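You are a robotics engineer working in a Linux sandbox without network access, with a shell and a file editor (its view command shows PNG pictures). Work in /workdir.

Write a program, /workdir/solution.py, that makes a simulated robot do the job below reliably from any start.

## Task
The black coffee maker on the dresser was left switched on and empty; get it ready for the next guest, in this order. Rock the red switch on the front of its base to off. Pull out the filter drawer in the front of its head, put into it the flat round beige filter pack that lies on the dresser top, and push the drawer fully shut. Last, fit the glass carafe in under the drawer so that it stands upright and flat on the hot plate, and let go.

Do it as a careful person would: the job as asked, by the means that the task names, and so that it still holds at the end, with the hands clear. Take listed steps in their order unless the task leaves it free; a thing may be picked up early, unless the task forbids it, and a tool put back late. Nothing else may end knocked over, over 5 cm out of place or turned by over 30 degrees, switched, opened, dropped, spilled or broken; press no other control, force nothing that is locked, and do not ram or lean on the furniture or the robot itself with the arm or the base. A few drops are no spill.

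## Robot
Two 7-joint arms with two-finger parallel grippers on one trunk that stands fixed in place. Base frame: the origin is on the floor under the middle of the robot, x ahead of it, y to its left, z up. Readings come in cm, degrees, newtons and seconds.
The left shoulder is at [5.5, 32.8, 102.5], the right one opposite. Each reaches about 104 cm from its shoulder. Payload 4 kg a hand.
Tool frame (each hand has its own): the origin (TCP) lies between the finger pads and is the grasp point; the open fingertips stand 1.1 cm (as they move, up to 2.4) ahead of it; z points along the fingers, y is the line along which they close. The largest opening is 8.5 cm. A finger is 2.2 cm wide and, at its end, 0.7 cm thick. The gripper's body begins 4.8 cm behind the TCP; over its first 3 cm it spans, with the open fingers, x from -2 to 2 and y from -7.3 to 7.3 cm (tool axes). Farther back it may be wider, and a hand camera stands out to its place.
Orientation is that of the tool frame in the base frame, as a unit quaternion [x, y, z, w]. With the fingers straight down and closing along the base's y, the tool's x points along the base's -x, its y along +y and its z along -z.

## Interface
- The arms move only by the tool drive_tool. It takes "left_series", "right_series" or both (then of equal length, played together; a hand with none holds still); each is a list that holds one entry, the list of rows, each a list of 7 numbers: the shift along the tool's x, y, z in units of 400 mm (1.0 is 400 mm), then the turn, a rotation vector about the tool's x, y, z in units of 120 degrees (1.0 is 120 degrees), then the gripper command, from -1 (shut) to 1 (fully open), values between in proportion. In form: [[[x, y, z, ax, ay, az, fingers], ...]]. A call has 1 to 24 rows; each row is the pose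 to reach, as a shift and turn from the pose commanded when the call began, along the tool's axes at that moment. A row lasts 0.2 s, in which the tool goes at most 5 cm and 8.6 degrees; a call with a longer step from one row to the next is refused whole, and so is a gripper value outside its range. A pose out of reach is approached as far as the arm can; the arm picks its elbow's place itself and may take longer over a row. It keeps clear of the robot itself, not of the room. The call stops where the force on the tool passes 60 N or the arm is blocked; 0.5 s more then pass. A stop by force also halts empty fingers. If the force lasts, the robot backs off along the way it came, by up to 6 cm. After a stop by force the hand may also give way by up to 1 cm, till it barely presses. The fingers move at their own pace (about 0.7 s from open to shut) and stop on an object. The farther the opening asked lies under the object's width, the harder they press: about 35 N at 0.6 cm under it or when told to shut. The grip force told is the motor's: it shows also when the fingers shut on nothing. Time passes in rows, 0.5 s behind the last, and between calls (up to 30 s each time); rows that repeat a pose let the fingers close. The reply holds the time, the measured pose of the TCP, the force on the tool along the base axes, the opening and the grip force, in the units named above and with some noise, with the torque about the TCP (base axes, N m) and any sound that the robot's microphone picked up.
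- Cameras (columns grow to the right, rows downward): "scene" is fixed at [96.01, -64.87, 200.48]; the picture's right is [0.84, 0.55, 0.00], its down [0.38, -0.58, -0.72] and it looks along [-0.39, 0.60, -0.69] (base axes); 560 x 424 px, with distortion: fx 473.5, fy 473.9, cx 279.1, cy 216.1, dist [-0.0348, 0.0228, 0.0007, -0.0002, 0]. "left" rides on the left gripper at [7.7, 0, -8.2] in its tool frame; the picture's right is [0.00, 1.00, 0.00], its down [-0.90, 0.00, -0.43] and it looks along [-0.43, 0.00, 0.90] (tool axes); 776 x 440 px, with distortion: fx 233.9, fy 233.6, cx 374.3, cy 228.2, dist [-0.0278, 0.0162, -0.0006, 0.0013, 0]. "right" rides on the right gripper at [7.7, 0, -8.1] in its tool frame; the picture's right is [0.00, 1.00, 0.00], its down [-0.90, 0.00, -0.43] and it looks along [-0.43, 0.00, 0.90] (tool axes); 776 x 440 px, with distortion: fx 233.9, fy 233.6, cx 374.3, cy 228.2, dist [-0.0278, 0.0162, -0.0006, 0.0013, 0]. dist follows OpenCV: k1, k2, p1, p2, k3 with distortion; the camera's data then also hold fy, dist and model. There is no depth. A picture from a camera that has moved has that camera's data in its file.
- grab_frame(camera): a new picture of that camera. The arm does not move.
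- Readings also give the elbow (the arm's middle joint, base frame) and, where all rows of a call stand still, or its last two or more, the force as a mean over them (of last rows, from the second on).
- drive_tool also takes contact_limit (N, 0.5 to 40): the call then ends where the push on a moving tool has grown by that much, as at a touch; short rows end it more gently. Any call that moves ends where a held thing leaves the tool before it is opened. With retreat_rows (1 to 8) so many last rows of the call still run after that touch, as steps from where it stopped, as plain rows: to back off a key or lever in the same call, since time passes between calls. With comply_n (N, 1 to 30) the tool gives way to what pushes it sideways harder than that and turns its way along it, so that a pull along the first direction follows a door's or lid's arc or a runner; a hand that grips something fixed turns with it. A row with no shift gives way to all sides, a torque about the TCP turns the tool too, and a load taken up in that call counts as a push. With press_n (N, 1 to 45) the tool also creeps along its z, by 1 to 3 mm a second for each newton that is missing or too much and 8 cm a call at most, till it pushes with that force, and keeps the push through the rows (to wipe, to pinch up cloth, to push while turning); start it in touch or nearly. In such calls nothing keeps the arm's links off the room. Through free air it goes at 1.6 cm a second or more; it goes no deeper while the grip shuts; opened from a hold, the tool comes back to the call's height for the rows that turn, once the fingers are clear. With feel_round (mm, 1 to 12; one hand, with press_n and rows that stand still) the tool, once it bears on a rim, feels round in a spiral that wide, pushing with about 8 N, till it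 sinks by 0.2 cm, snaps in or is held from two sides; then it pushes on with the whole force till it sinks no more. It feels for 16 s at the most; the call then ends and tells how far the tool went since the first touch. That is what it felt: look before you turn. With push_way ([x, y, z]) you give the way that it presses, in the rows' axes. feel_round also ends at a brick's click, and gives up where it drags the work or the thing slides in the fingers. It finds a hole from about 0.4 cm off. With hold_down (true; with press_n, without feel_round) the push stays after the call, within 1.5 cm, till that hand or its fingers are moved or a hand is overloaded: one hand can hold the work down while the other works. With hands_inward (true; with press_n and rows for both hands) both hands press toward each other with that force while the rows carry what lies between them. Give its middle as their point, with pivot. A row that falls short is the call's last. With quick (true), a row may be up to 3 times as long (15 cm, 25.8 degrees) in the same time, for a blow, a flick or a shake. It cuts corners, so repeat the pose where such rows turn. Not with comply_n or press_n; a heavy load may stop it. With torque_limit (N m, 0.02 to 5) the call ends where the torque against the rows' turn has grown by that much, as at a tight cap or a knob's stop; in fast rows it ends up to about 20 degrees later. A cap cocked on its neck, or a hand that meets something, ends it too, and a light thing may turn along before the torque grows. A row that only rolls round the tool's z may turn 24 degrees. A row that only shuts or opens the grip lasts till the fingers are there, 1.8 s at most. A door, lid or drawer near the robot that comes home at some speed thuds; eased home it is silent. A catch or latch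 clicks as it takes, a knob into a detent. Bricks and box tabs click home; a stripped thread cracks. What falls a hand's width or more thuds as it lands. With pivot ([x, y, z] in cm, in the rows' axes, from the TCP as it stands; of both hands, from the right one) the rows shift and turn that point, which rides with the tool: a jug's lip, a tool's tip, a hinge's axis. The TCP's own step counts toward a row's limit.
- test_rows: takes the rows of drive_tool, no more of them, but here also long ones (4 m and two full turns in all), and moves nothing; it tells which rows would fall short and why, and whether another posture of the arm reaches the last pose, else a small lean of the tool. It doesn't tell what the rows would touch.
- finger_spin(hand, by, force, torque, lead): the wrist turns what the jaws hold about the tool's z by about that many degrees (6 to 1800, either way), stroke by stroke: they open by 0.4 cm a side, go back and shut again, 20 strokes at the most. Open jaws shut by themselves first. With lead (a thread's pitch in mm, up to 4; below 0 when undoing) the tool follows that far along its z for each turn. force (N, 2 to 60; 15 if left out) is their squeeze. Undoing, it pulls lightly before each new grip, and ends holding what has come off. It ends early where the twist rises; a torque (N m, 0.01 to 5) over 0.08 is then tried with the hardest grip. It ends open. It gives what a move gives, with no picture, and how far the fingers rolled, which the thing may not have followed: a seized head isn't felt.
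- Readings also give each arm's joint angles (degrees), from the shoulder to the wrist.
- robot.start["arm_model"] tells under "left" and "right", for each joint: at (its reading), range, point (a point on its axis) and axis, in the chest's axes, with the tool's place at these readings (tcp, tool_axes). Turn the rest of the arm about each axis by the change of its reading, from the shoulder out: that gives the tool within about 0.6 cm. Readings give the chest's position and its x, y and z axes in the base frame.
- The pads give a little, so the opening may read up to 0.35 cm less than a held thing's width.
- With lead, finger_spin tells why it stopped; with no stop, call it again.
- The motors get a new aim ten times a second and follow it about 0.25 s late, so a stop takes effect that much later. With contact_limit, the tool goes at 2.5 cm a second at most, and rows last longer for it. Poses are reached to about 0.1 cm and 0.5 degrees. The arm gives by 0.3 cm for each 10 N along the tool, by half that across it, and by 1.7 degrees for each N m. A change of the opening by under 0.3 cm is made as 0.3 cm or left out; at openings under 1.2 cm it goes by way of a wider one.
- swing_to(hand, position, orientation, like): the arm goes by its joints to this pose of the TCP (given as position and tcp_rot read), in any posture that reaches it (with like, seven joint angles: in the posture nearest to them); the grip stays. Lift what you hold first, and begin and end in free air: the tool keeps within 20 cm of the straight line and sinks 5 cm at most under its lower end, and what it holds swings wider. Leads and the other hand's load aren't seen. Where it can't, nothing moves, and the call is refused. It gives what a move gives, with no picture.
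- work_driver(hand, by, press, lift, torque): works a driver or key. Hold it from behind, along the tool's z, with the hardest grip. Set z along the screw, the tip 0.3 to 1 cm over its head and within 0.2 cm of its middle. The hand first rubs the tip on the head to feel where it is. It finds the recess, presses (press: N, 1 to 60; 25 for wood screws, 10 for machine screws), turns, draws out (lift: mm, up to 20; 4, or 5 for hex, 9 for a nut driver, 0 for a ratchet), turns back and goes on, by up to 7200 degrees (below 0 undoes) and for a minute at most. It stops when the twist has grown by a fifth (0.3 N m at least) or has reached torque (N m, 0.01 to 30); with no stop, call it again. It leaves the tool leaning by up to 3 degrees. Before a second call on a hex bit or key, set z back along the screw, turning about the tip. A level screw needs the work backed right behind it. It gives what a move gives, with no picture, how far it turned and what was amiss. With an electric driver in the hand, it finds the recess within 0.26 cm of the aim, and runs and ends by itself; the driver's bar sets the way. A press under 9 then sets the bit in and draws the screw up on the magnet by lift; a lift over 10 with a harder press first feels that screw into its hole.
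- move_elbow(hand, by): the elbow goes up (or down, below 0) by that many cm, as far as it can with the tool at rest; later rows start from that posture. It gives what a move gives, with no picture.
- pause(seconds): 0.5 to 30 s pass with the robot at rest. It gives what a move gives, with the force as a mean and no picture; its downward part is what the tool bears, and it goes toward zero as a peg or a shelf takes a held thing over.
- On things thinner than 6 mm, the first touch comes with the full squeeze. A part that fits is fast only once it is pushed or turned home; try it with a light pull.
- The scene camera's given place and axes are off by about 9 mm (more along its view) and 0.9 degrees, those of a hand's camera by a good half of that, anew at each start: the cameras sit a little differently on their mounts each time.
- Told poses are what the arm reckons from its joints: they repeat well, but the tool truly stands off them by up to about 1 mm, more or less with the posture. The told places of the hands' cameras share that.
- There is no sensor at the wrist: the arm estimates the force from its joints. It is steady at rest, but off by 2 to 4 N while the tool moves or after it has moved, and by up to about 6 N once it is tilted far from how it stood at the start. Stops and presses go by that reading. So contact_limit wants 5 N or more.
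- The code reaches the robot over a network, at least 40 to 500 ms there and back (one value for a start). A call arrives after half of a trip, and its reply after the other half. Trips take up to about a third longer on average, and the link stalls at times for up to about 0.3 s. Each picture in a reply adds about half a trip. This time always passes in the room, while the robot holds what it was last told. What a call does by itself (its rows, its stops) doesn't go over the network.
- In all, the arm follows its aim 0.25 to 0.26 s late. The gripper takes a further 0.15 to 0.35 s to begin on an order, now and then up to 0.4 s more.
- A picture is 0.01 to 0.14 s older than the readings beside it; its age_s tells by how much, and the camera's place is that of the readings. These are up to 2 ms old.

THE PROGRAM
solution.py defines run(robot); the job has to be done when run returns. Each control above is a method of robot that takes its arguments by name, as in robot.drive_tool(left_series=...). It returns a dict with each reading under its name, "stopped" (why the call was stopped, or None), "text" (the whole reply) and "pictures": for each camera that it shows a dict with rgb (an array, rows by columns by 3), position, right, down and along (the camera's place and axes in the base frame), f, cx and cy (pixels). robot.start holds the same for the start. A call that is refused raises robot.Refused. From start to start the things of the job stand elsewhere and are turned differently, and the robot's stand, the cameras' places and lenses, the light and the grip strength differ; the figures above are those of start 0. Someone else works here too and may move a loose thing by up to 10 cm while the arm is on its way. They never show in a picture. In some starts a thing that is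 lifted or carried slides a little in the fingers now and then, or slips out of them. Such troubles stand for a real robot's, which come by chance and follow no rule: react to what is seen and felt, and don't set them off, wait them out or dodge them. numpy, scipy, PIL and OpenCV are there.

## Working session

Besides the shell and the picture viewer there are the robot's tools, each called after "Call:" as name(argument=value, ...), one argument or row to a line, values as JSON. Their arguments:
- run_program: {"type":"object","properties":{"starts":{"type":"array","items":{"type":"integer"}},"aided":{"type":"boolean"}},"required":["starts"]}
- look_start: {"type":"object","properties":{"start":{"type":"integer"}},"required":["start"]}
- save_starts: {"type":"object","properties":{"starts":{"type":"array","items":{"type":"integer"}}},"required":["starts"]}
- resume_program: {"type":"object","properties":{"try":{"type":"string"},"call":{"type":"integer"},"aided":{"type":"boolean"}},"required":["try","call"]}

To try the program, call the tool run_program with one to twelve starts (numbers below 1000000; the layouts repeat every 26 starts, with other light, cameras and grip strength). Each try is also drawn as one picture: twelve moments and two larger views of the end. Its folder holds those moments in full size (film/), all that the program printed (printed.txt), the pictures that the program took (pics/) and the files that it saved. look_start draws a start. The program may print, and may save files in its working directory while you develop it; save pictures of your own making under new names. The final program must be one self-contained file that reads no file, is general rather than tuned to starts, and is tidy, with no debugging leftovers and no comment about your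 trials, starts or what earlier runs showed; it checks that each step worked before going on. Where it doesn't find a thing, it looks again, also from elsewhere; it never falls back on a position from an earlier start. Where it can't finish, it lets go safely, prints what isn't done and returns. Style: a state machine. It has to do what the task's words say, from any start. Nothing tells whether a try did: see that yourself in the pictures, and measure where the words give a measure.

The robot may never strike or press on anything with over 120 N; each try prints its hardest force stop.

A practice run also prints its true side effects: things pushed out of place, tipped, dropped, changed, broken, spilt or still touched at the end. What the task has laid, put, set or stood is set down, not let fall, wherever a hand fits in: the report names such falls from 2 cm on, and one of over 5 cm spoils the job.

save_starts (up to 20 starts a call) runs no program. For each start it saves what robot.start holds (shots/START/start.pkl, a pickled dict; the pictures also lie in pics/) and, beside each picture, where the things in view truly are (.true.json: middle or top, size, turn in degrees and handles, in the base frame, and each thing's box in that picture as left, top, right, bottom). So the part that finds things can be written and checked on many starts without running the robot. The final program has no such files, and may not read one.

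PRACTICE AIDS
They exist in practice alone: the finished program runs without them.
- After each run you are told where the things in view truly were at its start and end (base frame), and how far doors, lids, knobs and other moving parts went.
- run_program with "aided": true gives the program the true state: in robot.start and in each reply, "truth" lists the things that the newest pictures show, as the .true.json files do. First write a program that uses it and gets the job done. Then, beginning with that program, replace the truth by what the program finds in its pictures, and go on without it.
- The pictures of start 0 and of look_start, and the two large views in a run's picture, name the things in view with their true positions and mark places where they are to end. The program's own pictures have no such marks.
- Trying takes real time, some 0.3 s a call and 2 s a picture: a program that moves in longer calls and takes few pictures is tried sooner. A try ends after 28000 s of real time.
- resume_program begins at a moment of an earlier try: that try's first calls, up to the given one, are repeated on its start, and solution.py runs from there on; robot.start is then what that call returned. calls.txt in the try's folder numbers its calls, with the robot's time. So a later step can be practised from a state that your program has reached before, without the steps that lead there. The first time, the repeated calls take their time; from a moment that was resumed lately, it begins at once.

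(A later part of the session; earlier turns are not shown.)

View /workdir/pics/v.png

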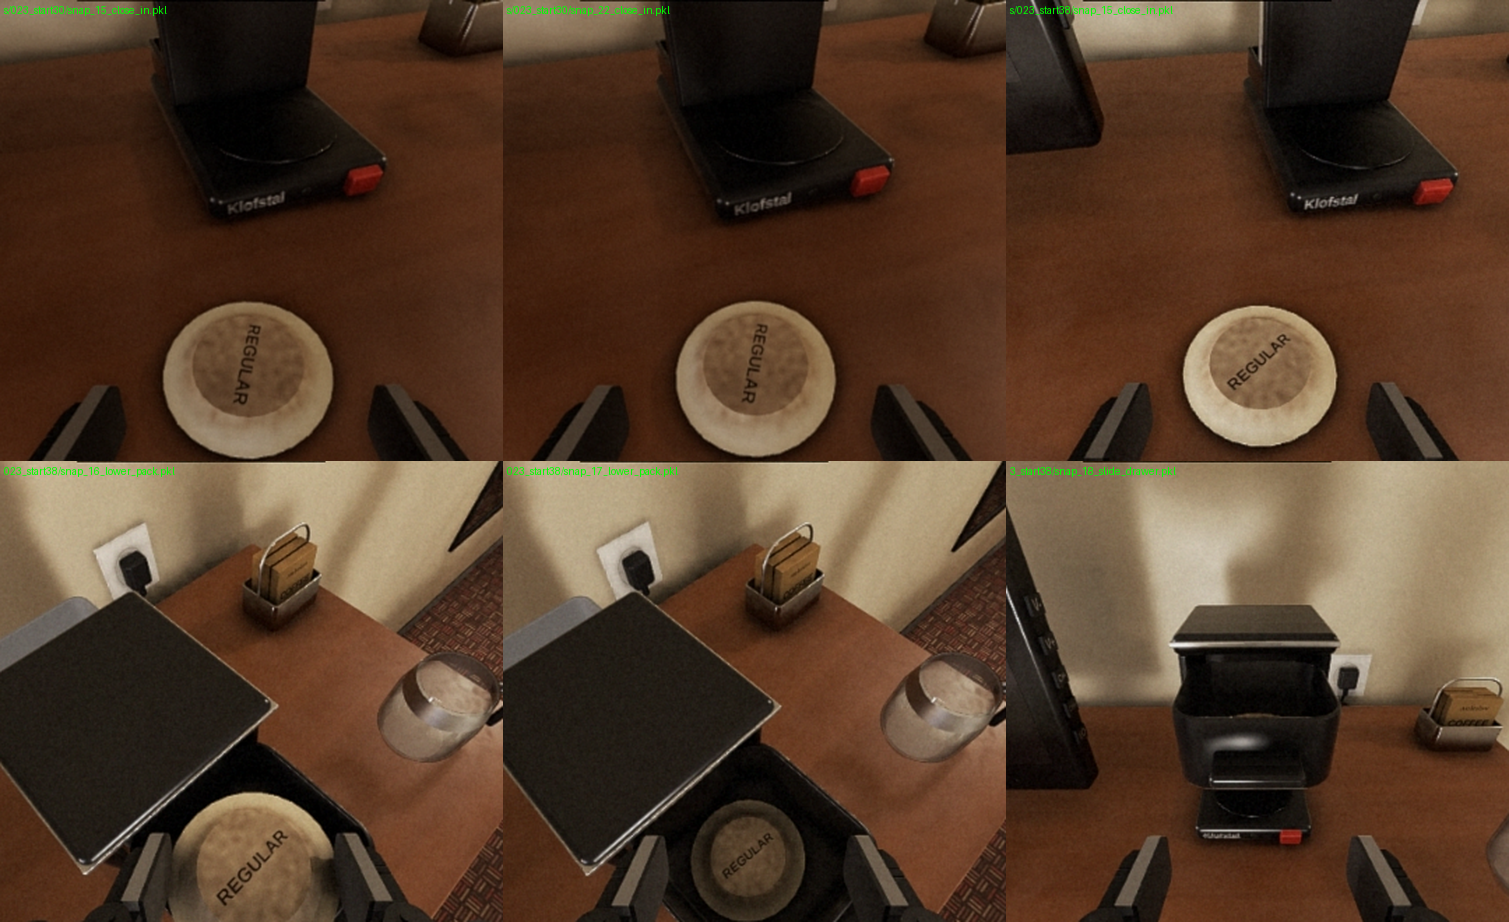

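```bash
cd /workdir/dev; wc -l p*.py; cat p0_head.py p1_core.py p2_shapes.py
```

```text
   19 p0_head.py
  355 p1_core.py
   68 p2_shapes.py
  214 p3a_view.py
   60 p3b_models.py
  289 p3c_sight.py
  667 p4_job.py
   15 post.py
   22 probe.py
 1709 total
"""Gets the coffee maker ready: switch off, filter pack into the drawer, carafe onto the hot plate.

Lengths are in cm, angles in degrees. A tool pose is [x, y, z, heading, pitch, roll] in the base
frame: heading and pitch (down is positive) give the way the fingers point, and at roll 0 the
fingers close horizontally with the camera on top.
"""
import collections
import functools
import heapq
import itertools
import math

import cv2
import numpy as np
from scipy.spatial.transform import Rotation

HANDS = ("left", "right")
UP = np.array([0.0, 0.0, 1.0])


class Setback(Exception):
    """A step did not work out, and has to be begun again from a fresh look."""


# ---------------------------------------------------------------- geometry

def wrap(angle):
    return (angle + 180.0) % 360.0 - 180.0


def bearing(vector):
    return math.degrees(math.atan2(vector[1], vector[0]))


def level(heading):
    """The horizontal unit vector of a heading."""
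    return np.array([math.cos(math.radians(heading)), math.sin(math.radians(heading)), 0.0])


def axes(poses):
    """The tool's axes, as the columns of a matrix, for one pose or several."""
    angles = np.asarray(poses, float)[..., 3:] + [0.0, 90.0, 180.0]
    return Rotation.from_euler("ZYZ", angles, degrees=True).as_matrix()


def pose_of(position, rotation):
    heading, tilt, spin = rotation.as_euler("ZYZ", degrees=True)
    return np.r_[position, heading, tilt - 90.0, wrap(spin - 180.0)]


def aim(point, angles, tool_point=(0.0, 0.0, 0.0)):
    """The pose with these angles that brings a point of the tool to a point of the room."""
    pose = np.r_[point, angles].astype(float)
    pose[:3] -= axes(pose) @ np.asarray(tool_point, float)
    return pose


def shifted(pose, shift):
    return pose + np.r_[shift, 0.0, 0.0, 0.0]


def backed(pose, distance):
    """The pose drawn back along its fingers."""
    return shifted(pose, -distance * axes(pose)[:, 2])


def between(first, last, step, turn):
    """Poses on the straight way from first (left out) to last."""
    change = last - first
    count = max(1, math.ceil(max(np.linalg.norm(change[:3]) / step, np.abs(change[3:]).sum() / turn) - 1e-6))
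    return first + np.outer(np.arange(1, count + 1) / count, change)


class Place:
    """Where an upright thing stands: the middle of its foot and the heading of its x axis."""

    def __init__(self, origin, yaw=0.0):
        self.origin, self.yaw = np.array(origin, float), float(wrap(yaw))
        self.axes = np.column_stack([level(yaw), level(yaw + 90.0), UP])

    def at(self, points):
        return np.asarray(points, float) @ self.axes.T + self.origin

    def local(self, points):
        return (np.asarray(points, float) - self.origin) @ self.axes

    def moved(self, change):
        """The place at [x, y, z, yaw] of this one's frame."""
        return Place(self.at(change[:3]), self.yaw + change[3])


class Solid:
    """An upright box at a place, grown sideways by a radius."""

    def __init__(self, place, low, high, radius=0.0):
        self.place, self.radius = place, radius
        self.middle, self.half = np.add(high, low) / 2.0, np.subtract(high, low) / 2.0

    def distance(self, points):
        out = np.abs(self.place.local(points) - self.middle) - self.half
        side = np.hypot(np.maximum(out[..., 0], 0.0), np.maximum(out[..., 1], 0.0)) - self.radius
        side += np.minimum(np.maximum(out[..., 0], out[..., 1]), 0.0)
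        rise = out[..., 2]
        return np.hypot(np.maximum(side, 0.0), np.maximum(rise, 0.0)) + np.minimum(np.maximum(side, rise), 0.0)

    def hides(self, points, eye):
        """Which of the points it hides from the eye."""
        start, half = self.place.local(eye) - self.middle, self.half + [0.9 * self.radius, 0.9 * self.radius, 0.0]
        way = self.place.local(points) - self.middle - start + 1e-9
        walls = np.stack([(-half - start) / way, (half - start) / way])
        enters, leaves = walls.min(0).max(-1), walls.max(0).min(-1)
        return (enters < leaves) & (enters < 1.0) & (leaves > 0.0)


class Balls:
    """An obstacle made of balls, each a row [x, y, z, radius]."""

    def __init__(self, balls):
        self.balls = np.asarray(balls, float)

    def distance(self, points):
        centres = self.balls[:, :3]
        squares = np.sum(points ** 2, -1)[..., None] - 2.0 * points @ centres.T + np.sum(centres ** 2, -1)
        return (np.sqrt(np.maximum(squares, 0.0)) - self.balls[:, 3]).min(-1)


# ---------------------------------------------------------------- the arms

FULL_GAP = 8.5
FINGER_HALF_WIDTH = 1.1
LINK_RADIUS = 5.8
TRAVEL_MARGIN = 2.0
REST_JOINTS = [-91.0, 35.0, -156.0, 75.0, 60.0, 82.0, -29.0]
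PIECE_LENGTH, PIECE_TURN, ELBOW_DRIFT = 10.0, 10.0, 4.0
NO_LOAD = np.zeros((0, 4))


def finger_tip(gap):
    """How far the fingertips stand ahead of the TCP; they move on an arc."""
    return 1.1 + 5.7 * (math.sqrt(1.0 - (0.643 - (FULL_GAP - gap) / 11.4) ** 2) - 0.766)


def hand_balls(gap):
    """Balls in the tool frame that cover the hand with its camera and last link, and those of the fingers."""
    tip, half = finger_tip(gap), gap / 2.0
    palm = [(0, 0, -6.3, 2.4), (0, 0, -10.5, 3.9), (0, 0, -14, 4.0), (0, 0, -18, 4.2), (0, 0, -22, 4.2),
            (0, 0, -26.5, 4.8), (-3.8, 0, -9.6, 2.1), (-3.8, 0, -11.2, 2.1), (8.2, 0, -9.2, 2.8), (5.2, 0, -10.6, 1.6)]
    fingers = []
    for side in (-1, 1):
        palm += [(0, side * (half + 1.5), tip - 5.2, 1.6), (0, side * (half + 7.4) / 2, (tip - 13.5) / 2, 1.7),
                 (0, side * 5.7, -8.3, 1.7), (0, side * 2, -8.3, 2.7), (6.2, side * 2, -16.5, 3.3)]
        fingers += [(x, side * (half + 0.5), tip - back, 0.7) for x in (-0.45, 0.45) for back in (0.7, 2.0, 3.3)]
    return np.array(palm, float), np.array(fingers, float)


class Arm:
    """One arm: its readings, what it reaches, how clear it stays, and its moves."""

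    def __init__(self, robot, name):
        self.robot, self.name = robot, name
        self.side = 1.0 if name == "left" else -1.0
        model = robot.start["arm_model"][name]
        joints = np.array(model["point"])
        self.shoulder = np.array(robot.start["chest position"]) + joints[1] @ np.array(robot.start["chest axes"])
        self.upper = np.linalg.norm(joints[3] - joints[1])
        self.fore = np.linalg.norm(joints[5] - joints[3])
        self.hand = np.linalg.norm(np.array(model["tcp"]) - joints[5])
        self.opening = FULL_GAP
        self.load = NO_LOAD
        self.read(robot.start)
        self.told = self.position, self.rotation

    def read(self, reply):
        self.position = np.array(reply[self.name + "_position"], float)
        self.rotation = Rotation.from_quat(reply[self.name + "_tcp_rot"])
        self.force = np.array(reply[self.name + "_wrist_force"], float)
        self.gap = float(reply[self.name + "_finger_gap"])
        self.elbow = np.array(reply[self.name + "_elbow"], float)
        self.joints = np.array(reply[self.name + "_joint angles"], float)

    @property
    def pose(self):
        """The pose that the arm is told to hold."""
        return pose_of(*self.told)

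    @property
    def gripping(self):
        return self.gap > self.opening + 0.4

    def at(self, points):
        """Where points of the tool frame are in the room."""
        return np.asarray(points, float) @ self.rotation.as_matrix().T + self.position

    def local(self, points):
        return (points - self.position) @ self.rotation.as_matrix()

    def body(self):
        """The arm as it stands, as an obstacle for the other one."""
        wrist = self.at([0.0, 0.0, -self.hand])
        links = [a + (b - a) * share for a, b in ((self.shoulder, self.elbow), (self.elbow, wrist))
                 for share in (0.2, 0.4, 0.6, 0.8, 1.0)]
        hand = [(0, 0, -22), (3, 0, -15), (5, 0, -8), (0, 3, -6), (0, -3, -6), (0, 2, -1), (0, -2, -1)]
        return Balls([(*centre, 6.5) for centre in links + list(self.at(hand))])

    def posture(self, poses):
        """The wrist and the elbow at these poses, and the reach that is to spare.

        The elbow is kept up and outward: were it to pass over the shoulder, the first joint would wind up.
        """
        fingers = axes(poses)[:, :, 2]
        wrist = poses[:, :3] - self.hand * fingers
        span = np.linalg.norm(wrist - self.shoulder, axis=1)
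        way = (wrist - self.shoulder) / span[:, None]
        ahead = (poses[:, :3] - self.shoulder) * [1.0, 1.0, 0.0]
        ahead /= np.linalg.norm(ahead, axis=1)[:, None]
        aside = UP + 0.8 * self.side * np.cross(UP, ahead)
        aside -= np.sum(aside * way, 1)[:, None] * way
        along = np.minimum((self.upper ** 2 - self.fore ** 2 + span ** 2) / (2.0 * span), self.upper)
        aside *= (np.sqrt(self.upper ** 2 - along ** 2) / np.linalg.norm(aside, axis=1))[:, None]
        elbow = self.shoulder + along[:, None] * way + aside
        bend = np.degrees(np.arccos(np.clip(np.sum((wrist - elbow) * fingers, 1) / self.fore, -1.0, 1.0)))
        wound = np.arctan2(elbow[:, 1] - self.shoulder[1], elbow[:, 0] - self.shoulder[0])
        spare = [self.upper + self.fore - 0.5 - span, span - 35.0, (112.0 - bend) / 4.0,
                 np.sum((wrist - self.shoulder) * ahead, 1) - 7.0, 40.0 - np.abs(np.degrees(wound)) / 4.0]
        return wrist, elbow, np.min(spare, axis=0)

    def distances(self, poses, solids, gap=None, touch=(), load=None):
        """For each pose, the distance to each solid and, last, the reach that is to spare.

        The solids in touch may be met by the fingers and their load, but not by the rest of the hand.
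        """
        poses = np.atleast_2d(poses)
        palm, fingers = hand_balls(self.gap if gap is None else gap)
        balls = np.vstack([palm, fingers, self.load if load is None else load])
        wrist, elbow, spare = self.posture(poses)
        links = [wrist + (elbow - wrist) * share for share in (0.0, 0.25, 0.5, 0.75, 1.0)]
        links += [elbow + (self.shoulder - elbow) * share for share in (0.2, 0.4, 0.6)]
        hand = poses[:, None, :3] + np.einsum("nij,kj->nki", axes(poses), balls[:, :3])
        centres = np.concatenate([np.stack(links, 1), hand], axis=1)
        radii, rest = np.r_[np.full(len(links), LINK_RADIUS), balls[:, 3]], len(links) + len(palm)
        return np.column_stack([(solid.distance(centres) - radii).min(1) for solid in solids]
                               + [(solid.distance(centres[:, :rest]) - radii[:rest]).min(1) for solid in touch]
                               + [np.where(spare < 0.0, spare - 5.0, 99.0)])

    def clearance(self, poses, solids, **shape):
        """The least distance to the solids on the straight ways through these poses; below zero if out of reach."""
        poses = np.atleast_2d(poses)
        steps = [poses[0]] + [between(a, b, 1.5, 5.0) for a, b in zip(poses, poses[1:])]
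        return self.distances(np.vstack(steps), solids, **shape).min()

    def route(self, goal, solids, flat=False, allowed=None):
        """Waypoints to the goal that keep clear of the solids, found on a small roadmap.

        A flat way keeps the height and the lean of its ends; allowed sorts out other waypoints.
        """
        start, rng = self.pose, np.random.default_rng(0)
        line = start + rng.uniform(0.0, 1.0, (700, 1)) * (goal - start)
        spread = rng.normal(0.0, 1.0, (700, 6)) * rng.uniform(0.3, 1.6, (700, 1))
        exits = [shifted(end, up * UP - back * level(end[3] + aside)) for end in (start, goal)
                 for back, aside, up in ((0, 0, 4), (0, 0, 10), (5, 0, 0), (12, 0, 0), (5, 0, 4), (10, 0, 8),
                                         (16, 0, 12), (6, 70, 2), (6, -70, 2)) if not (flat and up)]
        spots = np.vstack([exits, line + spread * ([8, 8, 0, 18, 0, 0] if flat else [9, 9, 7, 15, 8, 0])])
        if allowed:
            spots = spots[allowed(spots)]
        nodes = np.vstack([start, goal, spots[self.distances(spots, solids).min(1) > TRAVEL_MARGIN][:110]])
        for gain in (0.25, 0.06):
            way = self.shortest_way(nodes, solids, gain)
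            if way:
                return way
        raise Setback("the %s hand has no free way" % self.name)

    def shortest_way(self, nodes, solids, gain):
        """From the first node to the second. Where an end is close to a solid, the way has to gain on it per cm."""
        room = self.distances(nodes, solids) - 0.2
        scaled = nodes * [1, 1, 1, 0.25, 0.25, 0.15]
        length = np.linalg.norm(scaled[:, None] - scaled[None], axis=2) + 3.0
        queue, came_from = [(0.0, 0.0, 0, 0)], {}
        while queue and 1 not in came_from:
            _, cost, node, parent = heapq.heappop(queue)
            if node in came_from:
                continue
            steps = between(nodes[parent], nodes[node], 1.2, 4.0)
            needed = np.min([room[end] + gain * np.linalg.norm(steps[:, :3] - nodes[end, :3], axis=1)[:, None]
                             for end in (parent, node)], axis=0)
            if node and np.any(self.distances(steps, solids) < np.minimum(needed, TRAVEL_MARGIN - 0.2)):
                continue
            came_from[node] = parent
            for other in set(range(len(nodes))) - set(came_from):
                total = cost + length[node, other]
                heapq.heappush(queue, (total + (other != 1) * length[other, 1], total, other, node))
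        way = [1] if 1 in came_from else []
        while way and came_from[way[-1]]:
            way.append(came_from[way[-1]])
        return [nodes[node] for node in reversed(way)]

    def drive(self, steps, **options):
        """One call of drive_tool through (position, rotation) pairs; returns why it ended early, or None."""
        origin, back, grip = self.told[0], self.told[1].inv(), 2.0 * self.opening / FULL_GAP - 1.0
        rows = [[*back.apply(position - origin) / 40.0, *(back * rotation).as_rotvec(degrees=True) / 120.0, grip]
                for position, rotation in steps]
        reply = self.robot.drive_tool(**{self.name + "_series": [np.array(rows).tolist()]}, **options)
        self.read(reply)
        stopped = reply["stopped"] or ("out of reach" if "out of reach" in reply["text"] else None)
        if not stopped and np.linalg.norm(self.position - steps[-1][0]) > 1.0:
            stopped = "held back"
        self.told = (self.position, self.rotation) if stopped else steps[-1]
        return stopped

    def move(self, *goals, step=3.5, turn=8.0, **options):
        """Goes straight from goal to goal; returns why it was stopped, or None."""
        corners = [self.pose, *goals]
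        legs = [np.vstack([between(a, b, step, turn), b]) for a, b in zip(corners, corners[1:])]
        poses = np.vstack(legs)
        for first in range(0, len(poses), 24):
            part = poses[first:first + 24]
            stopped = self.drive(list(zip(part[:, :3], Rotation.from_matrix(axes(part)))), **options)
            if stopped:
                return stopped
        return None

    def go(self, *goals, **options):
        """A move that has to get there."""
        stopped = self.move(*goals, **options)
        if stopped:
            raise Setback("the %s hand did not get there: %s" % (self.name, stopped))

    def follow(self, way, **pace):
        """Goes along a route piece by piece, minding the elbow."""
        for goal in way:
            for pose in between(self.pose, goal, PIECE_LENGTH, PIECE_TURN):
                self.mind_elbow()
                self.go(pose, **pace)
        self.mind_elbow()
        self.trim()

    def bear_along(self, goal, force):
        """Goes level to the goal, bearing down with a force on what the hand holds."""
        down = self.told[1].inv().apply(-UP)
        self.go(np.r_[goal[:2], self.pose[2], goal[3:]], step=0.5, press_n=float(force), push_way=down.tolist())
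        self.told = np.r_[self.told[0][:2], self.position[2]], self.told[1]

    def feel(self, *goals, step=0.3):
        """Creeps from goal to goal; tells whether it met something on the way."""
        stopped = self.move(*goals, step=step, turn=3.0, contact_limit=6.0)
        if stopped and ("reach" in stopped or "left the tool" in stopped):
            raise Setback("the %s hand did not get there: %s" % (self.name, stopped))
        return bool(stopped)

    def trim(self):
        """In free air: takes up any lasting difference between the told and the measured pose."""
        turn = math.degrees((self.told[1].inv() * self.rotation).magnitude())
        if np.linalg.norm(self.position - self.told[0]) > 0.13 or turn > 0.5:
            self.told = self.position, self.rotation

    def grip(self, opening):
        """Drives the fingers to an opening and waits for them."""
        self.opening = float(np.clip(opening, 0.0, FULL_GAP))
        self.drive([self.told] * 3)

    def mind_elbow(self):
        """Brings the elbow back to its height when it has drifted; one that has crossed inward is raised."""
        wrist, wanted, _ = self.posture(self.pose[None])
        outward = self.side * np.cross(UP, wrist[0] - self.shoulder) @ (self.elbow - self.shoulder) > 0.0
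        rise = wanted[0, 2] - self.elbow[2]
        if np.linalg.norm(wanted[0] - self.elbow) > ELBOW_DRIFT and (outward or rise > 0.0) and abs(rise) > 0.5:
            self.read(self.robot.move_elbow(hand=self.name, by=float(rise)))

    def swing(self, pose):
        """Goes by the joints to the high rest pose, into the posture with the elbow outward."""
        rotation = Rotation.from_matrix(axes(pose))
        self.read(self.robot.swing_to(hand=self.name, position=pose[:3].tolist(), like=REST_JOINTS,
                                      orientation=rotation.as_quat().tolist()))
        self.told = pose[:3], rotation
        self.trim()


# ---------------------------------------------------------------- the shapes of the things
# Coffee maker: origin on the dresser top under the hot plate's middle, x into the machine, y to its left.

PLATE_TOP, MAKER_TOP = 2.5, 21.6
ROCKER = np.array([-7.15, -4.0, 1.35])      # the middle of the switch's face
LAMP = np.array([-6.4, 0.0, 1.1])
TAB_FRONT, TAB_HEIGHT, TAB_WIDTH = -7.8, 17.2, 5.0
DRAWER_TRAVEL, DRAWER_FLOOR, DRAWER_RIM, DRAWER_HALF_WIDTH = 10.0, 14.7, 19.5, 4.7
PACK_RADIUS, PACK_HEIGHT = 3.55, 1.4
# Carafe: origin under its axis, x away from its handle.
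CARAFE_RADIUS, CARAFE_HEIGHT, RIM_RADIUS = 5.05, 9.8, 4.1
HANDLE_REACH, HANDLE_HEIGHT, HANDLE_RADIUS = 8.55, 9.0, 0.6
FRAME_POINTS = np.vstack([np.zeros(3), np.eye(3)])


def dresser_solids(maker):
    return [Solid(maker, (-31, -150, -115), (60, 200, 0))]


def room_solids(maker):
    """The zones beside and behind the machine where the television and other things stand, and the wall."""
    return [Solid(maker, (-5, 17, 0), (60, 200, 90)), Solid(maker, (-15, 40, 0), (60, 200, 4)),
            Solid(maker, (10, -45, 0), (60, 200, 12)), Solid(maker, (26, -150, 0), (60, 200, 120))]


def base_solids(maker, height=PLATE_TOP):
    return [Solid(maker, (-7.2, -6.5, 0), (14.7, 6.5, height))]


def head_solids(maker):
    return [Solid(maker, (5.4, -5.5, 0), (14.7, 5.5, 18.5)), Solid(maker, (-5.1, -6.2, 13.7), (7.3, 6.2, 20)),
            Solid(maker, (-5.8, -6.5, 19.8), (7.4, 6.5, MAKER_TOP))]


def drawer_solids(maker, out):
    return [Solid(maker, (-3.2 - out, -3.2, 14.4), (0, 3.2, DRAWER_RIM), 1.8),
            Solid(maker, (TAB_FRONT - out, -2.5, 16.8), (-out, 2.5, 17.6))]


def pack_solids(pack, height=PACK_HEIGHT):
    return [Solid(pack, (0, 0, 0), (0, 0, height), PACK_RADIUS + 0.2)]


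def glass_solids(carafe):
    return [Solid(carafe, (0, 0, 0), (0, 0, 7.5), CARAFE_RADIUS), Solid(carafe, (0, 0, 0), (0, 0, CARAFE_HEIGHT), 4.5)]


def handle_solids(carafe):
    return [Solid(carafe, (-HANDLE_REACH, 0, 2.2), (0, 0, HANDLE_HEIGHT + HANDLE_RADIUS), HANDLE_RADIUS)]


def hang_of(carafe, pose):
    """How a carafe hangs in a hand at this pose: its origin and the ends of its three axes, in the tool frame."""
    return (carafe.at(FRAME_POINTS) - pose[:3]) @ axes(pose)


def hanging(arm, hang):
    """The place of a carafe that hangs so in this arm's hand."""
    origin, ahead = arm.at(hang[:2])
    return Place(origin, bearing(ahead - origin))


def holding(carafe, hang):
    """The pose of the hand that brings a carafe that hangs so to this place, upright."""
    turn = carafe.axes @ (hang[1:] - hang[0])
    return pose_of(carafe.origin - turn @ hang[0], Rotation.from_matrix(turn))
```

```bash
cd /workdir/dev; cat p4_job.py | head -420
```

```text
# ---------------------------------------------------------------- the job

STAND_OFF = 6.0                         # the hand looks from this far back before it closes in
LEAST_CLEARANCE = 0.15
PACK_GAP, TAB_GAP, HANDLE_GAP = 2.0 * PACK_RADIUS, 7.0, 3.4
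HANDLE_GRIP, BAR_GRIP, OVER_GLASS = (-HANDLE_REACH, 0.0, 5.8), (1.3 - HANDLE_REACH, 0.0, HANDLE_HEIGHT), 180
CARRY_LIFT, ENTRY_LIFT, ENTRY_X = 1.7, PLATE_TOP + 1.1, -14.5
ENTRY_STAGES = ENTRY_X, -11.0, -7.7, -4.0, 0.0
STROKE_CHANGES = (0.0, 0.0), (0.0, 0.25), (0.2, 0.25), (-0.2, 0.35), (0.1, 0.55)
SETBACKS_PER_STEP, MOST_STEPS = 6, 70
SWITCH, LOAD, SHUT, FIT = ("switch the coffee maker off", "put the filter pack into the drawer",
                           "shut the drawer", "stand the carafe on the hot plate")

Plan = collections.namedtuple("Plan", "score arm choice")


def lowest_corner(point, heading, pitch, gap):
    """The pose that brings the lower corner of the fingertips to a point."""
    return aim(point, (heading, pitch, 0.0), (-FINGER_HALF_WIDTH, 0.0, finger_tip(gap)))


def pack_grasp(pack, heading, pitch):
    """The fingers on both ends of a diameter, their corners just over what the pack lies on."""
    return lowest_corner(pack.origin + 0.15 * UP + 0.2 * level(heading), heading, pitch, PACK_GAP)


def handle_grasp(carafe, slant, pitch):
    """The fingers on the upright bar of the handle, turned by slant from pointing at the glass.

    At the slant OVER_GLASS they reach over the glass and take the handle's top bar instead.
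    """
    grip = BAR_GRIP if slant == OVER_GLASS else HANDLE_GRIP
    return aim(carafe.at(grip), (wrap(carafe.yaw + slant), pitch, 0.0), (0.0, 0.0, 1.1))


def load_balls(pose, centres, radius):
    """Balls round points of the room, as a load of the tool at this pose."""
    local = (np.atleast_2d(centres) - pose[:3]) @ axes(pose)
    return np.column_stack([local, np.full(len(local), radius)])


class Job:
    """The state machine. Each state is a method that checks its own result and returns the next state."""

    def __init__(self, robot):
        self.robot, self.sight = robot, Sight(robot)
        self.arms = [Arm(robot, name) for name in HANDS]
        self.arm = self.arms[0]                 # the one at work; the other rests
        self.ill_placed = set()                 # arms that get few views of the machine
        self.rest_bodies, self.extra_weight = {}, 0.0
        self.held, self.pack_pitch = None, None
        self.setbacks = collections.Counter()
        self.to_do = [SWITCH, LOAD, SHUT, FIT]

    def run(self):
        state = self.unfold
        for _ in range(MOST_STEPS):
            try:
                state = state()
            except (Setback, self.robot.Refused) as trouble:
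                print("%s: %s" % (state.__name__, trouble))
                self.setbacks[state.__name__] += 1
                self.attempt(self.let_go)
                if self.setbacks[state.__name__] > SETBACKS_PER_STEP:
                    break
                if self.setbacks[state.__name__] % 3 == 0 and state != self.unfold:
                    self.attempt(self.unwind)
            if state is None:
                break
        self.attempt(self.let_go)
        self.attempt(self.rest)
        print("Not done: " + "; ".join(self.to_do) if self.to_do else "The coffee maker is ready.")

    def attempt(self, action):
        try:
            action()
        except (Setback, self.robot.Refused) as trouble:
            print("%s: %s" % (action.__name__, trouble))

    def done(self, step):
        """Ticks a step off and returns the state for the next."""
        self.to_do.remove(step)
        return self.next_step()

    def next_step(self):
        states = {SWITCH: self.switch_off, LOAD: self.load_pack, SHUT: self.shut_drawer, FIT: self.fit_carafe}
        return states[self.to_do[0]] if self.to_do else self.review

    # ------------------------------------------------------------ getting about

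    def other(self, arm):
        return self.arms[1 - self.arms.index(arm)]

    def solids(self, out=None):
        sight = self.sight
        solids = collections.defaultdict(list)
        if sight.maker:
            solids.update(dresser=dresser_solids(sight.maker), room=room_solids(sight.maker),
                          base=base_solids(sight.maker), head=head_solids(sight.maker),
                          drawer=drawer_solids(sight.maker, sight.out if out is None else out))
        if sight.pack and self.held != "pack" and LOAD in self.to_do:
            solids.update(pack=pack_solids(sight.pack))
        if sight.carafe and self.held != "carafe":
            solids.update(glass=glass_solids(sight.carafe), handle=handle_solids(sight.carafe))
        return solids

    def only(self, *names):
        solids = self.solids()
        return [solid for name in names for solid in solids[name]]

    def obstacles(self, arm, *left_out, out=None):
        """What an arm has to mind when its turn comes, but for the named solids."""
        other = self.other(arm)
        body = other.body() if arm is self.arm else self.rest_bodies[other.name]
        return [body] + [solid for name, solids in self.solids(out).items() if name not in left_out for solid in solids]

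    def best(self, choices, rate, arms=None):
        """The arm and the choice that rate best, or None. rate gives a clearance and a penalty."""
        plans = []
        for arm, choice in itertools.product(arms or self.arms, choices):
            clearance, penalty = rate(arm, *choice)
            if clearance > LEAST_CLEARANCE:
                penalty += 0.4 * (arm is not self.arm) + 5.0 * (arm in self.ill_placed)
                plans.append(Plan(min(clearance, 1.5) - penalty, arm, choice))
        return max(plans, key=lambda plan: plan.score, default=None)

    def take_turn(self, plan, purpose):
        """Makes the plan's arm the working one and returns the plan's choice."""
        if plan is None:
            raise Setback("no hand has room to " + purpose)
        if plan.arm is not self.arm:
            self.rest()
            self.arm = plan.arm
        self.calibrate()
        return plan.choice

    def travel(self, goal, gap=None):
        """Sets the fingers and goes to a pose through free air."""
        arm = self.arm
        if gap is not None and abs(gap - arm.opening) > 0.1:
            arm.grip(gap)
        arm.follow(arm.route(goal, self.obstacles(arm)))

    def carry(self, goal, solids, flat=False):
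        """Goes to a pose with the load over the dresser's top all the way."""
        arm, maker = self.arm, self.sight.maker

        def over_top(poses):
            spots = maker.local(poses[:, :3] + axes(poses) @ arm.load[:, :3].mean(0))
            return (spots[:, 0] > -24.0) & (spots[:, 1] > -37.0)
        arm.follow(arm.route(goal, solids, flat, over_top), step=2.2, turn=5.5)

    def release(self, gap):
        self.arm.grip(gap)
        self.held, self.arm.load = None, NO_LOAD

    def rest_pose(self, arm):
        return np.r_[arm.shoulder + [40.0, 2.0 * arm.side, 44.0], -10.0 * arm.side, 25.0, 0.0]

    def rest(self):
        self.travel(self.rest_pose(self.arm))

    def unwind(self):
        """Brings the working arm back into the posture that it began with."""
        self.rest()
        self.arm.swing(self.rest_pose(self.arm))

    def let_go(self):
        """Sets down what the hand holds, and draws the hand back from whatever it is at."""
        arm, sight = self.arm, self.sight
        if self.held and arm.gripping:
            self.attempt(self.set_carafe_aside if self.held == "carafe" else self.set_pack_aside)
        if self.held and arm.gripping:
            arm.feel(shifted(arm.pose, -25.0 * UP), step=0.5)
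        close = self.held or arm.gripping or arm.clearance(arm.pose, self.obstacles(arm)) < 1.0
        if self.held == "carafe":
            x, y, z, turn = self.held_spot()
            sight.carafe = sight.maker.moved([x, y, PLATE_TOP if x > -5.0 and abs(y) < 5.0 else 0.0, turn])
        elif self.held == "pack":
            sight.pack = None
        self.release(arm.gap + 2.0 if arm.gripping else arm.opening)
        if close:
            arm.move(backed(arm.pose, STAND_OFF), step=1.5)

    # ------------------------------------------------------------ looking

    def look(self):
        self.sight.look(self.arm, self.held)

    def look_from(self, spots):
        """Looks from the first of these spots [x, y, z, turn, pitch] of the machine's frame that is free."""
        maker, arm = self.sight.maker, self.arm
        for x, y, z, turn, pitch in spots:
            pose = np.r_[maker.at([x, y, z]), maker.yaw + turn, pitch, 0.0]
            if arm.clearance(pose, self.obstacles(arm)) > TRAVEL_MARGIN:
                self.travel(pose)
                self.look()
                break

    def calibrate(self):
        """Shows the machine to the working hand's camera from several sides, once, to learn how that camera sits."""
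        arm, sight, back = self.arm, self.sight, -self.sight.out
        if arm.name in sight.calibrated:
            return
        if arm.opening < FULL_GAP:
            arm.grip(FULL_GAP)
        sight.survey = views = []
        try:
            for side in (arm.side, -arm.side):
                self.look_from([(back - 19, 13 * side, 27, -35 * side, 30), (back - 22, 6 * side, 27, -18 * side, 30),
                                (back - 26, 3 * side, 27, -8 * side, 30), (back - 22, -6 * side, 27, 5 * side, 20)])
            self.look_from([(back - 19, 0, 19, 0, 15), (back - 22, 0, 22, 0, 20)])
        finally:
            sight.survey = None
        if len(views) < 2 - (arm in self.ill_placed):
            self.ill_placed.add(arm)
            raise Setback("the machine does not show well enough to the %s hand's camera" % arm.name)
        sight.calibrated.add(arm.name)

    def search(self, name):
        """Looks for a thing till it is seen: from over where it was, then from ever other places."""
        sight = self.sight
        places = [[(-24, y, 27, turn, 40), (-27, y, 30, turn, 30), (-27, y / 2, 30, turn / 2, 25)]
                  for y, turn in ((0, 0), (-16, 0), (12, -10), (-22, -20), (-12, 25), (8, 20))]
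        known = sight.pack if name == "pack" else sight.carafe
        if known:
            x, y, _ = sight.maker.local(known.origin)
            places.insert(0, [(x - 10, y, 26, 0, 48), (x - 15, y, 28, 0, 40)])
        looks = [self.look] + [functools.partial(self.look_from, spots) for spots in places]
        for look in looks + [functools.partial(sight.look, self.other(self.arm)), sight.look]:
            look()
            if name in sight.seen:
                return
        raise Setback("the %s is not to be seen" % name)

    def close_in(self, name, choose, grasp, gap):
        """Comes up to a loose thing in stages, with a fresh look at each, and returns the choice of grasp."""
        sight, stage, only_hidden = self.sight, 0, False
        for _ in range(12):
            if stage < 2:
                choice = choose()
            arm, thing = self.arm, getattr(sight, name)
            pose = grasp(thing, *choice[:2])
            high = backed(pose, STAND_OFF + 3.0)
            high[2] = max(high[2], sight.maker.origin[2] + 15.0)
            if stage == 0 and arm.clearance(high, self.obstacles(arm), gap=gap) > TRAVEL_MARGIN:
                self.travel(high, gap)
            elif stage < 2:
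                stage = 1
                self.travel(backed(pose, STAND_OFF), gap)
            else:
                arm.go(backed(pose, 3.4), step=1.5)
            self.look()
            if name not in sight.seen and not only_hidden:
                if stage:
                    arm.go(backed(pose, STAND_OFF), step=1.5)
                self.search(name)
                stage, only_hidden = 0, math.dist(thing.origin, getattr(sight, name).origin) < 0.7
            elif stage and math.dist(grasp(getattr(sight, name), *choice[:2])[:3], pose[:3]) > 1.0:
                stage, only_hidden = 1, False
            elif stage == 2:
                return choice
            else:
                stage += 1
        raise Setback("the %s does not stay in one place" % name)

    # ------------------------------------------------------------ states: the start

    def unfold(self):
        """Raises both hands to where they overlook the dresser."""
        for arm in self.arms:
            if arm.name not in self.rest_bodies:
                arm.drive([(arm.position + np.array([-6.0, 0.0, 11.0]) * share, arm.rotation)
                           for share in (0.25, 0.5, 0.75, 1.0)])
                arm.swing(self.rest_pose(arm))
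                self.rest_bodies[arm.name] = arm.body()
        return self.find_maker

    def find_maker(self):
        for turn in (0.0, 55.0, -30.0):
            for arm in self.arms:
                if turn:
                    arm.go(self.rest_pose(arm) + [0.0, 0.0, 0.0, turn * arm.side, 0.0, 0.0])
                self.sight.look(arm)
                if turn:
                    arm.go(self.rest_pose(arm))
            if self.sight.maker:
                self.arm = min(self.arms, key=lambda arm: np.linalg.norm(self.sight.maker.origin - arm.shoulder))
                return self.find_things
        raise Setback("the coffee maker is not to be seen")

    def find_things(self):
        self.calibrate()
        for name in ("carafe", "pack"):
            if name not in self.sight.found:
                self.search(name)
        return self.next_step()

    # ------------------------------------------------------------ states: the switch

    def rocker_stroke(self, turn, pitch, ahead=0.0, deeper=0.0):
        """From the stand-off onto the rocker's upper ledge, then down and out, which rocks its top forward."""
        maker = self.sight.maker
        x = -6.65 + ahead - 0.4 * abs(math.sin(math.radians(turn)))
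        points = ((x, 3.0), (x, 2.1), (x - 0.35, 1.55 - deeper), (x - 1.3, 2.0))
        poses = [lowest_corner(maker.at([px, ROCKER[1], pz]), maker.yaw + turn, pitch, 0.0) for px, pz in points]
        return [backed(poses[0], STAND_OFF - 1.0)] + poses

    def plan_switch(self, *left_out):
        def rate(arm, turn, pitch):
            solids = self.obstacles(arm, "base", *left_out)
            return (arm.clearance(self.rocker_stroke(turn, pitch), solids, gap=0.0, touch=self.only("base")),
                    abs(turn) / 25.0 + abs(pitch - 30.0) / 15.0)
        return self.best(list(itertools.product(range(-50, 51, 10), (25, 30, 35))), rate)

    def switch_off(self):
        if self.plan_switch() is None:
            if self.plan_switch("pack"):
                return self.shift_pack
            if self.plan_switch("pack", "glass", "handle"):
                return self.shift_carafe
        sight, tries = self.sight, self.setbacks["switch_off"]
        turn, pitch = self.take_turn(self.plan_switch(), "press the switch")
        self.look_from([(-17, -4, 15, turn, pitch)])
        choice = self.take_turn(self.plan_switch(), "press the switch")
        self.travel(self.rocker_stroke(*choice)[0], gap=0.0)
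        self.look()
        if not tries or sight.lamp_on is not False:
            start, over, on, rocked, free = self.rocker_stroke(*choice, *STROKE_CHANGES[tries % len(STROKE_CHANGES)])
            self.arm.go(over, step=1.5)
            self.arm.go(on, rocked, step=0.2)
            self.arm.go(free, start, step=1.5)
            self.look()
        for spot in ((-19, 0, 19, 0, 25), (-20, 9, 20, -25, 30), (-20, -9, 20, 25, 30)):
            if sight.lamp_on is None:
                self.look_from([spot])
        if sight.lamp_on is not False:
            raise Setback("the lamp has not gone out")
        return self.done(SWITCH)

    # ------------------------------------------------------------ states: the drawer

    def tab_grasp(self, maker, out, pitch):
        return aim(maker.at([TAB_FRONT + 1.9 - out, 0.0, TAB_HEIGHT]), (maker.yaw, pitch, 0.0),
                   (0.0, 0.0, finger_tip(TAB_WIDTH)))

    def slide_drawer(self, goal):
        """Takes the drawer by its tab and draws it to one of its stops, in stages, watching that the machine stays."""
        sight = self.sight

        def rate(arm, pitch):
            way = [self.tab_grasp(sight.maker, out, pitch) for out in (0.0, DRAWER_TRAVEL + STAND_OFF)]
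            return arm.clearance(way, self.obstacles(arm, "drawer", "head"), gap=TAB_GAP), abs(pitch - 12.0) / 20.0
        pitch, = self.take_turn(self.best([(12,), (20,), (28,)], rate), "take the drawer's tab")
        arm = self.arm
        self.travel(self.tab_grasp(sight.maker, sight.out + STAND_OFF, pitch), TAB_GAP)
        self.look()
        stood = sight.maker
        arm.go(self.tab_grasp(stood, sight.out, pitch), step=1.5)
        arm.grip(0.0)
        if abs(arm.gap - TAB_WIDTH) > 0.6:
            raise Setback("the fingers missed the drawer's tab")
        stops = np.linspace(sight.out, goal + 0.35 if goal else -0.75, 4)
        for before, out in zip(stops, stops[1:]):
            # The machine is light: weight on the tab keeps it from sliding, but too much would tip it forward.
            weight = np.interp(out, (3.0, DRAWER_TRAVEL), (8.0, 3.0)) if out > before else 9.0
            arm.bear_along(self.tab_grasp(stood, out, pitch), weight + self.extra_weight)
            sight.out = float(np.clip(out, 0.0, DRAWER_TRAVEL))
            self.look()
            slid = stood.local(sight.maker.origin)[0]
            if abs(slid) > 1.5:
                arm.go(shifted(arm.pose, -slid * level(stood.yaw)), step=0.5)
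                sight.maker, self.extra_weight = stood, min(self.extra_weight + 2.0, 6.0)
                raise Setback("the machine slides instead of its drawer")
        arm.grip(TAB_GAP)
        arm.move(self.tab_grasp(stood, goal + STAND_OFF, pitch))
        arm.trim()

    def open_drawer(self):
        self.slide_drawer(DRAWER_TRAVEL)
        self.look()
        if self.sight.out < DRAWER_TRAVEL - 0.5:
            raise Setback("the drawer is not fully out")
        return self.load_pack

    def shut_drawer(self):
        self.slide_drawer(0.0)
        side = self.arm.side
        self.look_from([(-15, 11 * way, 22, -45 * way, 30) for way in (side, -side)] + [(-17, 0, 24, 0, 30)])
        if self.sight.out > 0.3:
            raise Setback("the drawer is not fully shut")
        return self.shift_pack if LOAD in self.to_do else self.done(SHUT)

    # ------------------------------------------------------------ states: the filter pack

    def drawer_entry(self, turn, pitch):
        """Along the drawer's diagonal, where the fingers have most room: over it, at its rim, deep, and deepest."""
        maker = self.sight.maker
        heading, lean = maker.yaw + turn, math.radians(pitch)
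        room = DRAWER_HALF_WIDTH * math.sqrt(2.0) - PACK_RADIUS
        ahead = min(room - 0.85 - 2.0 * FINGER_HALF_WIDTH * math.sin(lean), 0.85)
        depth = min((ahead + room - 1.15) * math.tan(lean), 3.3)
        middle = maker.at([-max(self.sight.out, DRAWER_TRAVEL - 0.5), 0.0, DRAWER_RIM])
        return [lowest_corner(middle + along * level(heading) + rise * UP, heading, pitch - less, PACK_GAP)
                for along, rise, less in ((-1.5, 2.5, 7), (0.1, 0.0, 4), (ahead, 0.8 - depth, 1), (ahead, -depth, 0))]

    def plan_entry(self, arm):
        def rate(arm, turn, pitch):
            solids, way = self.obstacles(arm, "drawer", "head", "pack"), self.drawer_entry(turn, pitch)
            return arm.clearance(way, solids, gap=PACK_GAP, touch=self.only("head"), load=NO_LOAD), -pitch / 8.0
        return self.best(list(itertools.product((-45, 45), range(30, 53))), rate, [arm])

    def plan_pack(self, *left_out, out=None):
        pack, maker = self.sight.pack, self.sight.maker
        entries = {arm: self.plan_entry(arm) for arm in self.arms}
        support = ("dresser",) if maker.local(pack.origin)[2] < 1.0 else ("dresser", "base", "head")

        def rate(arm, heading, pitch):
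```

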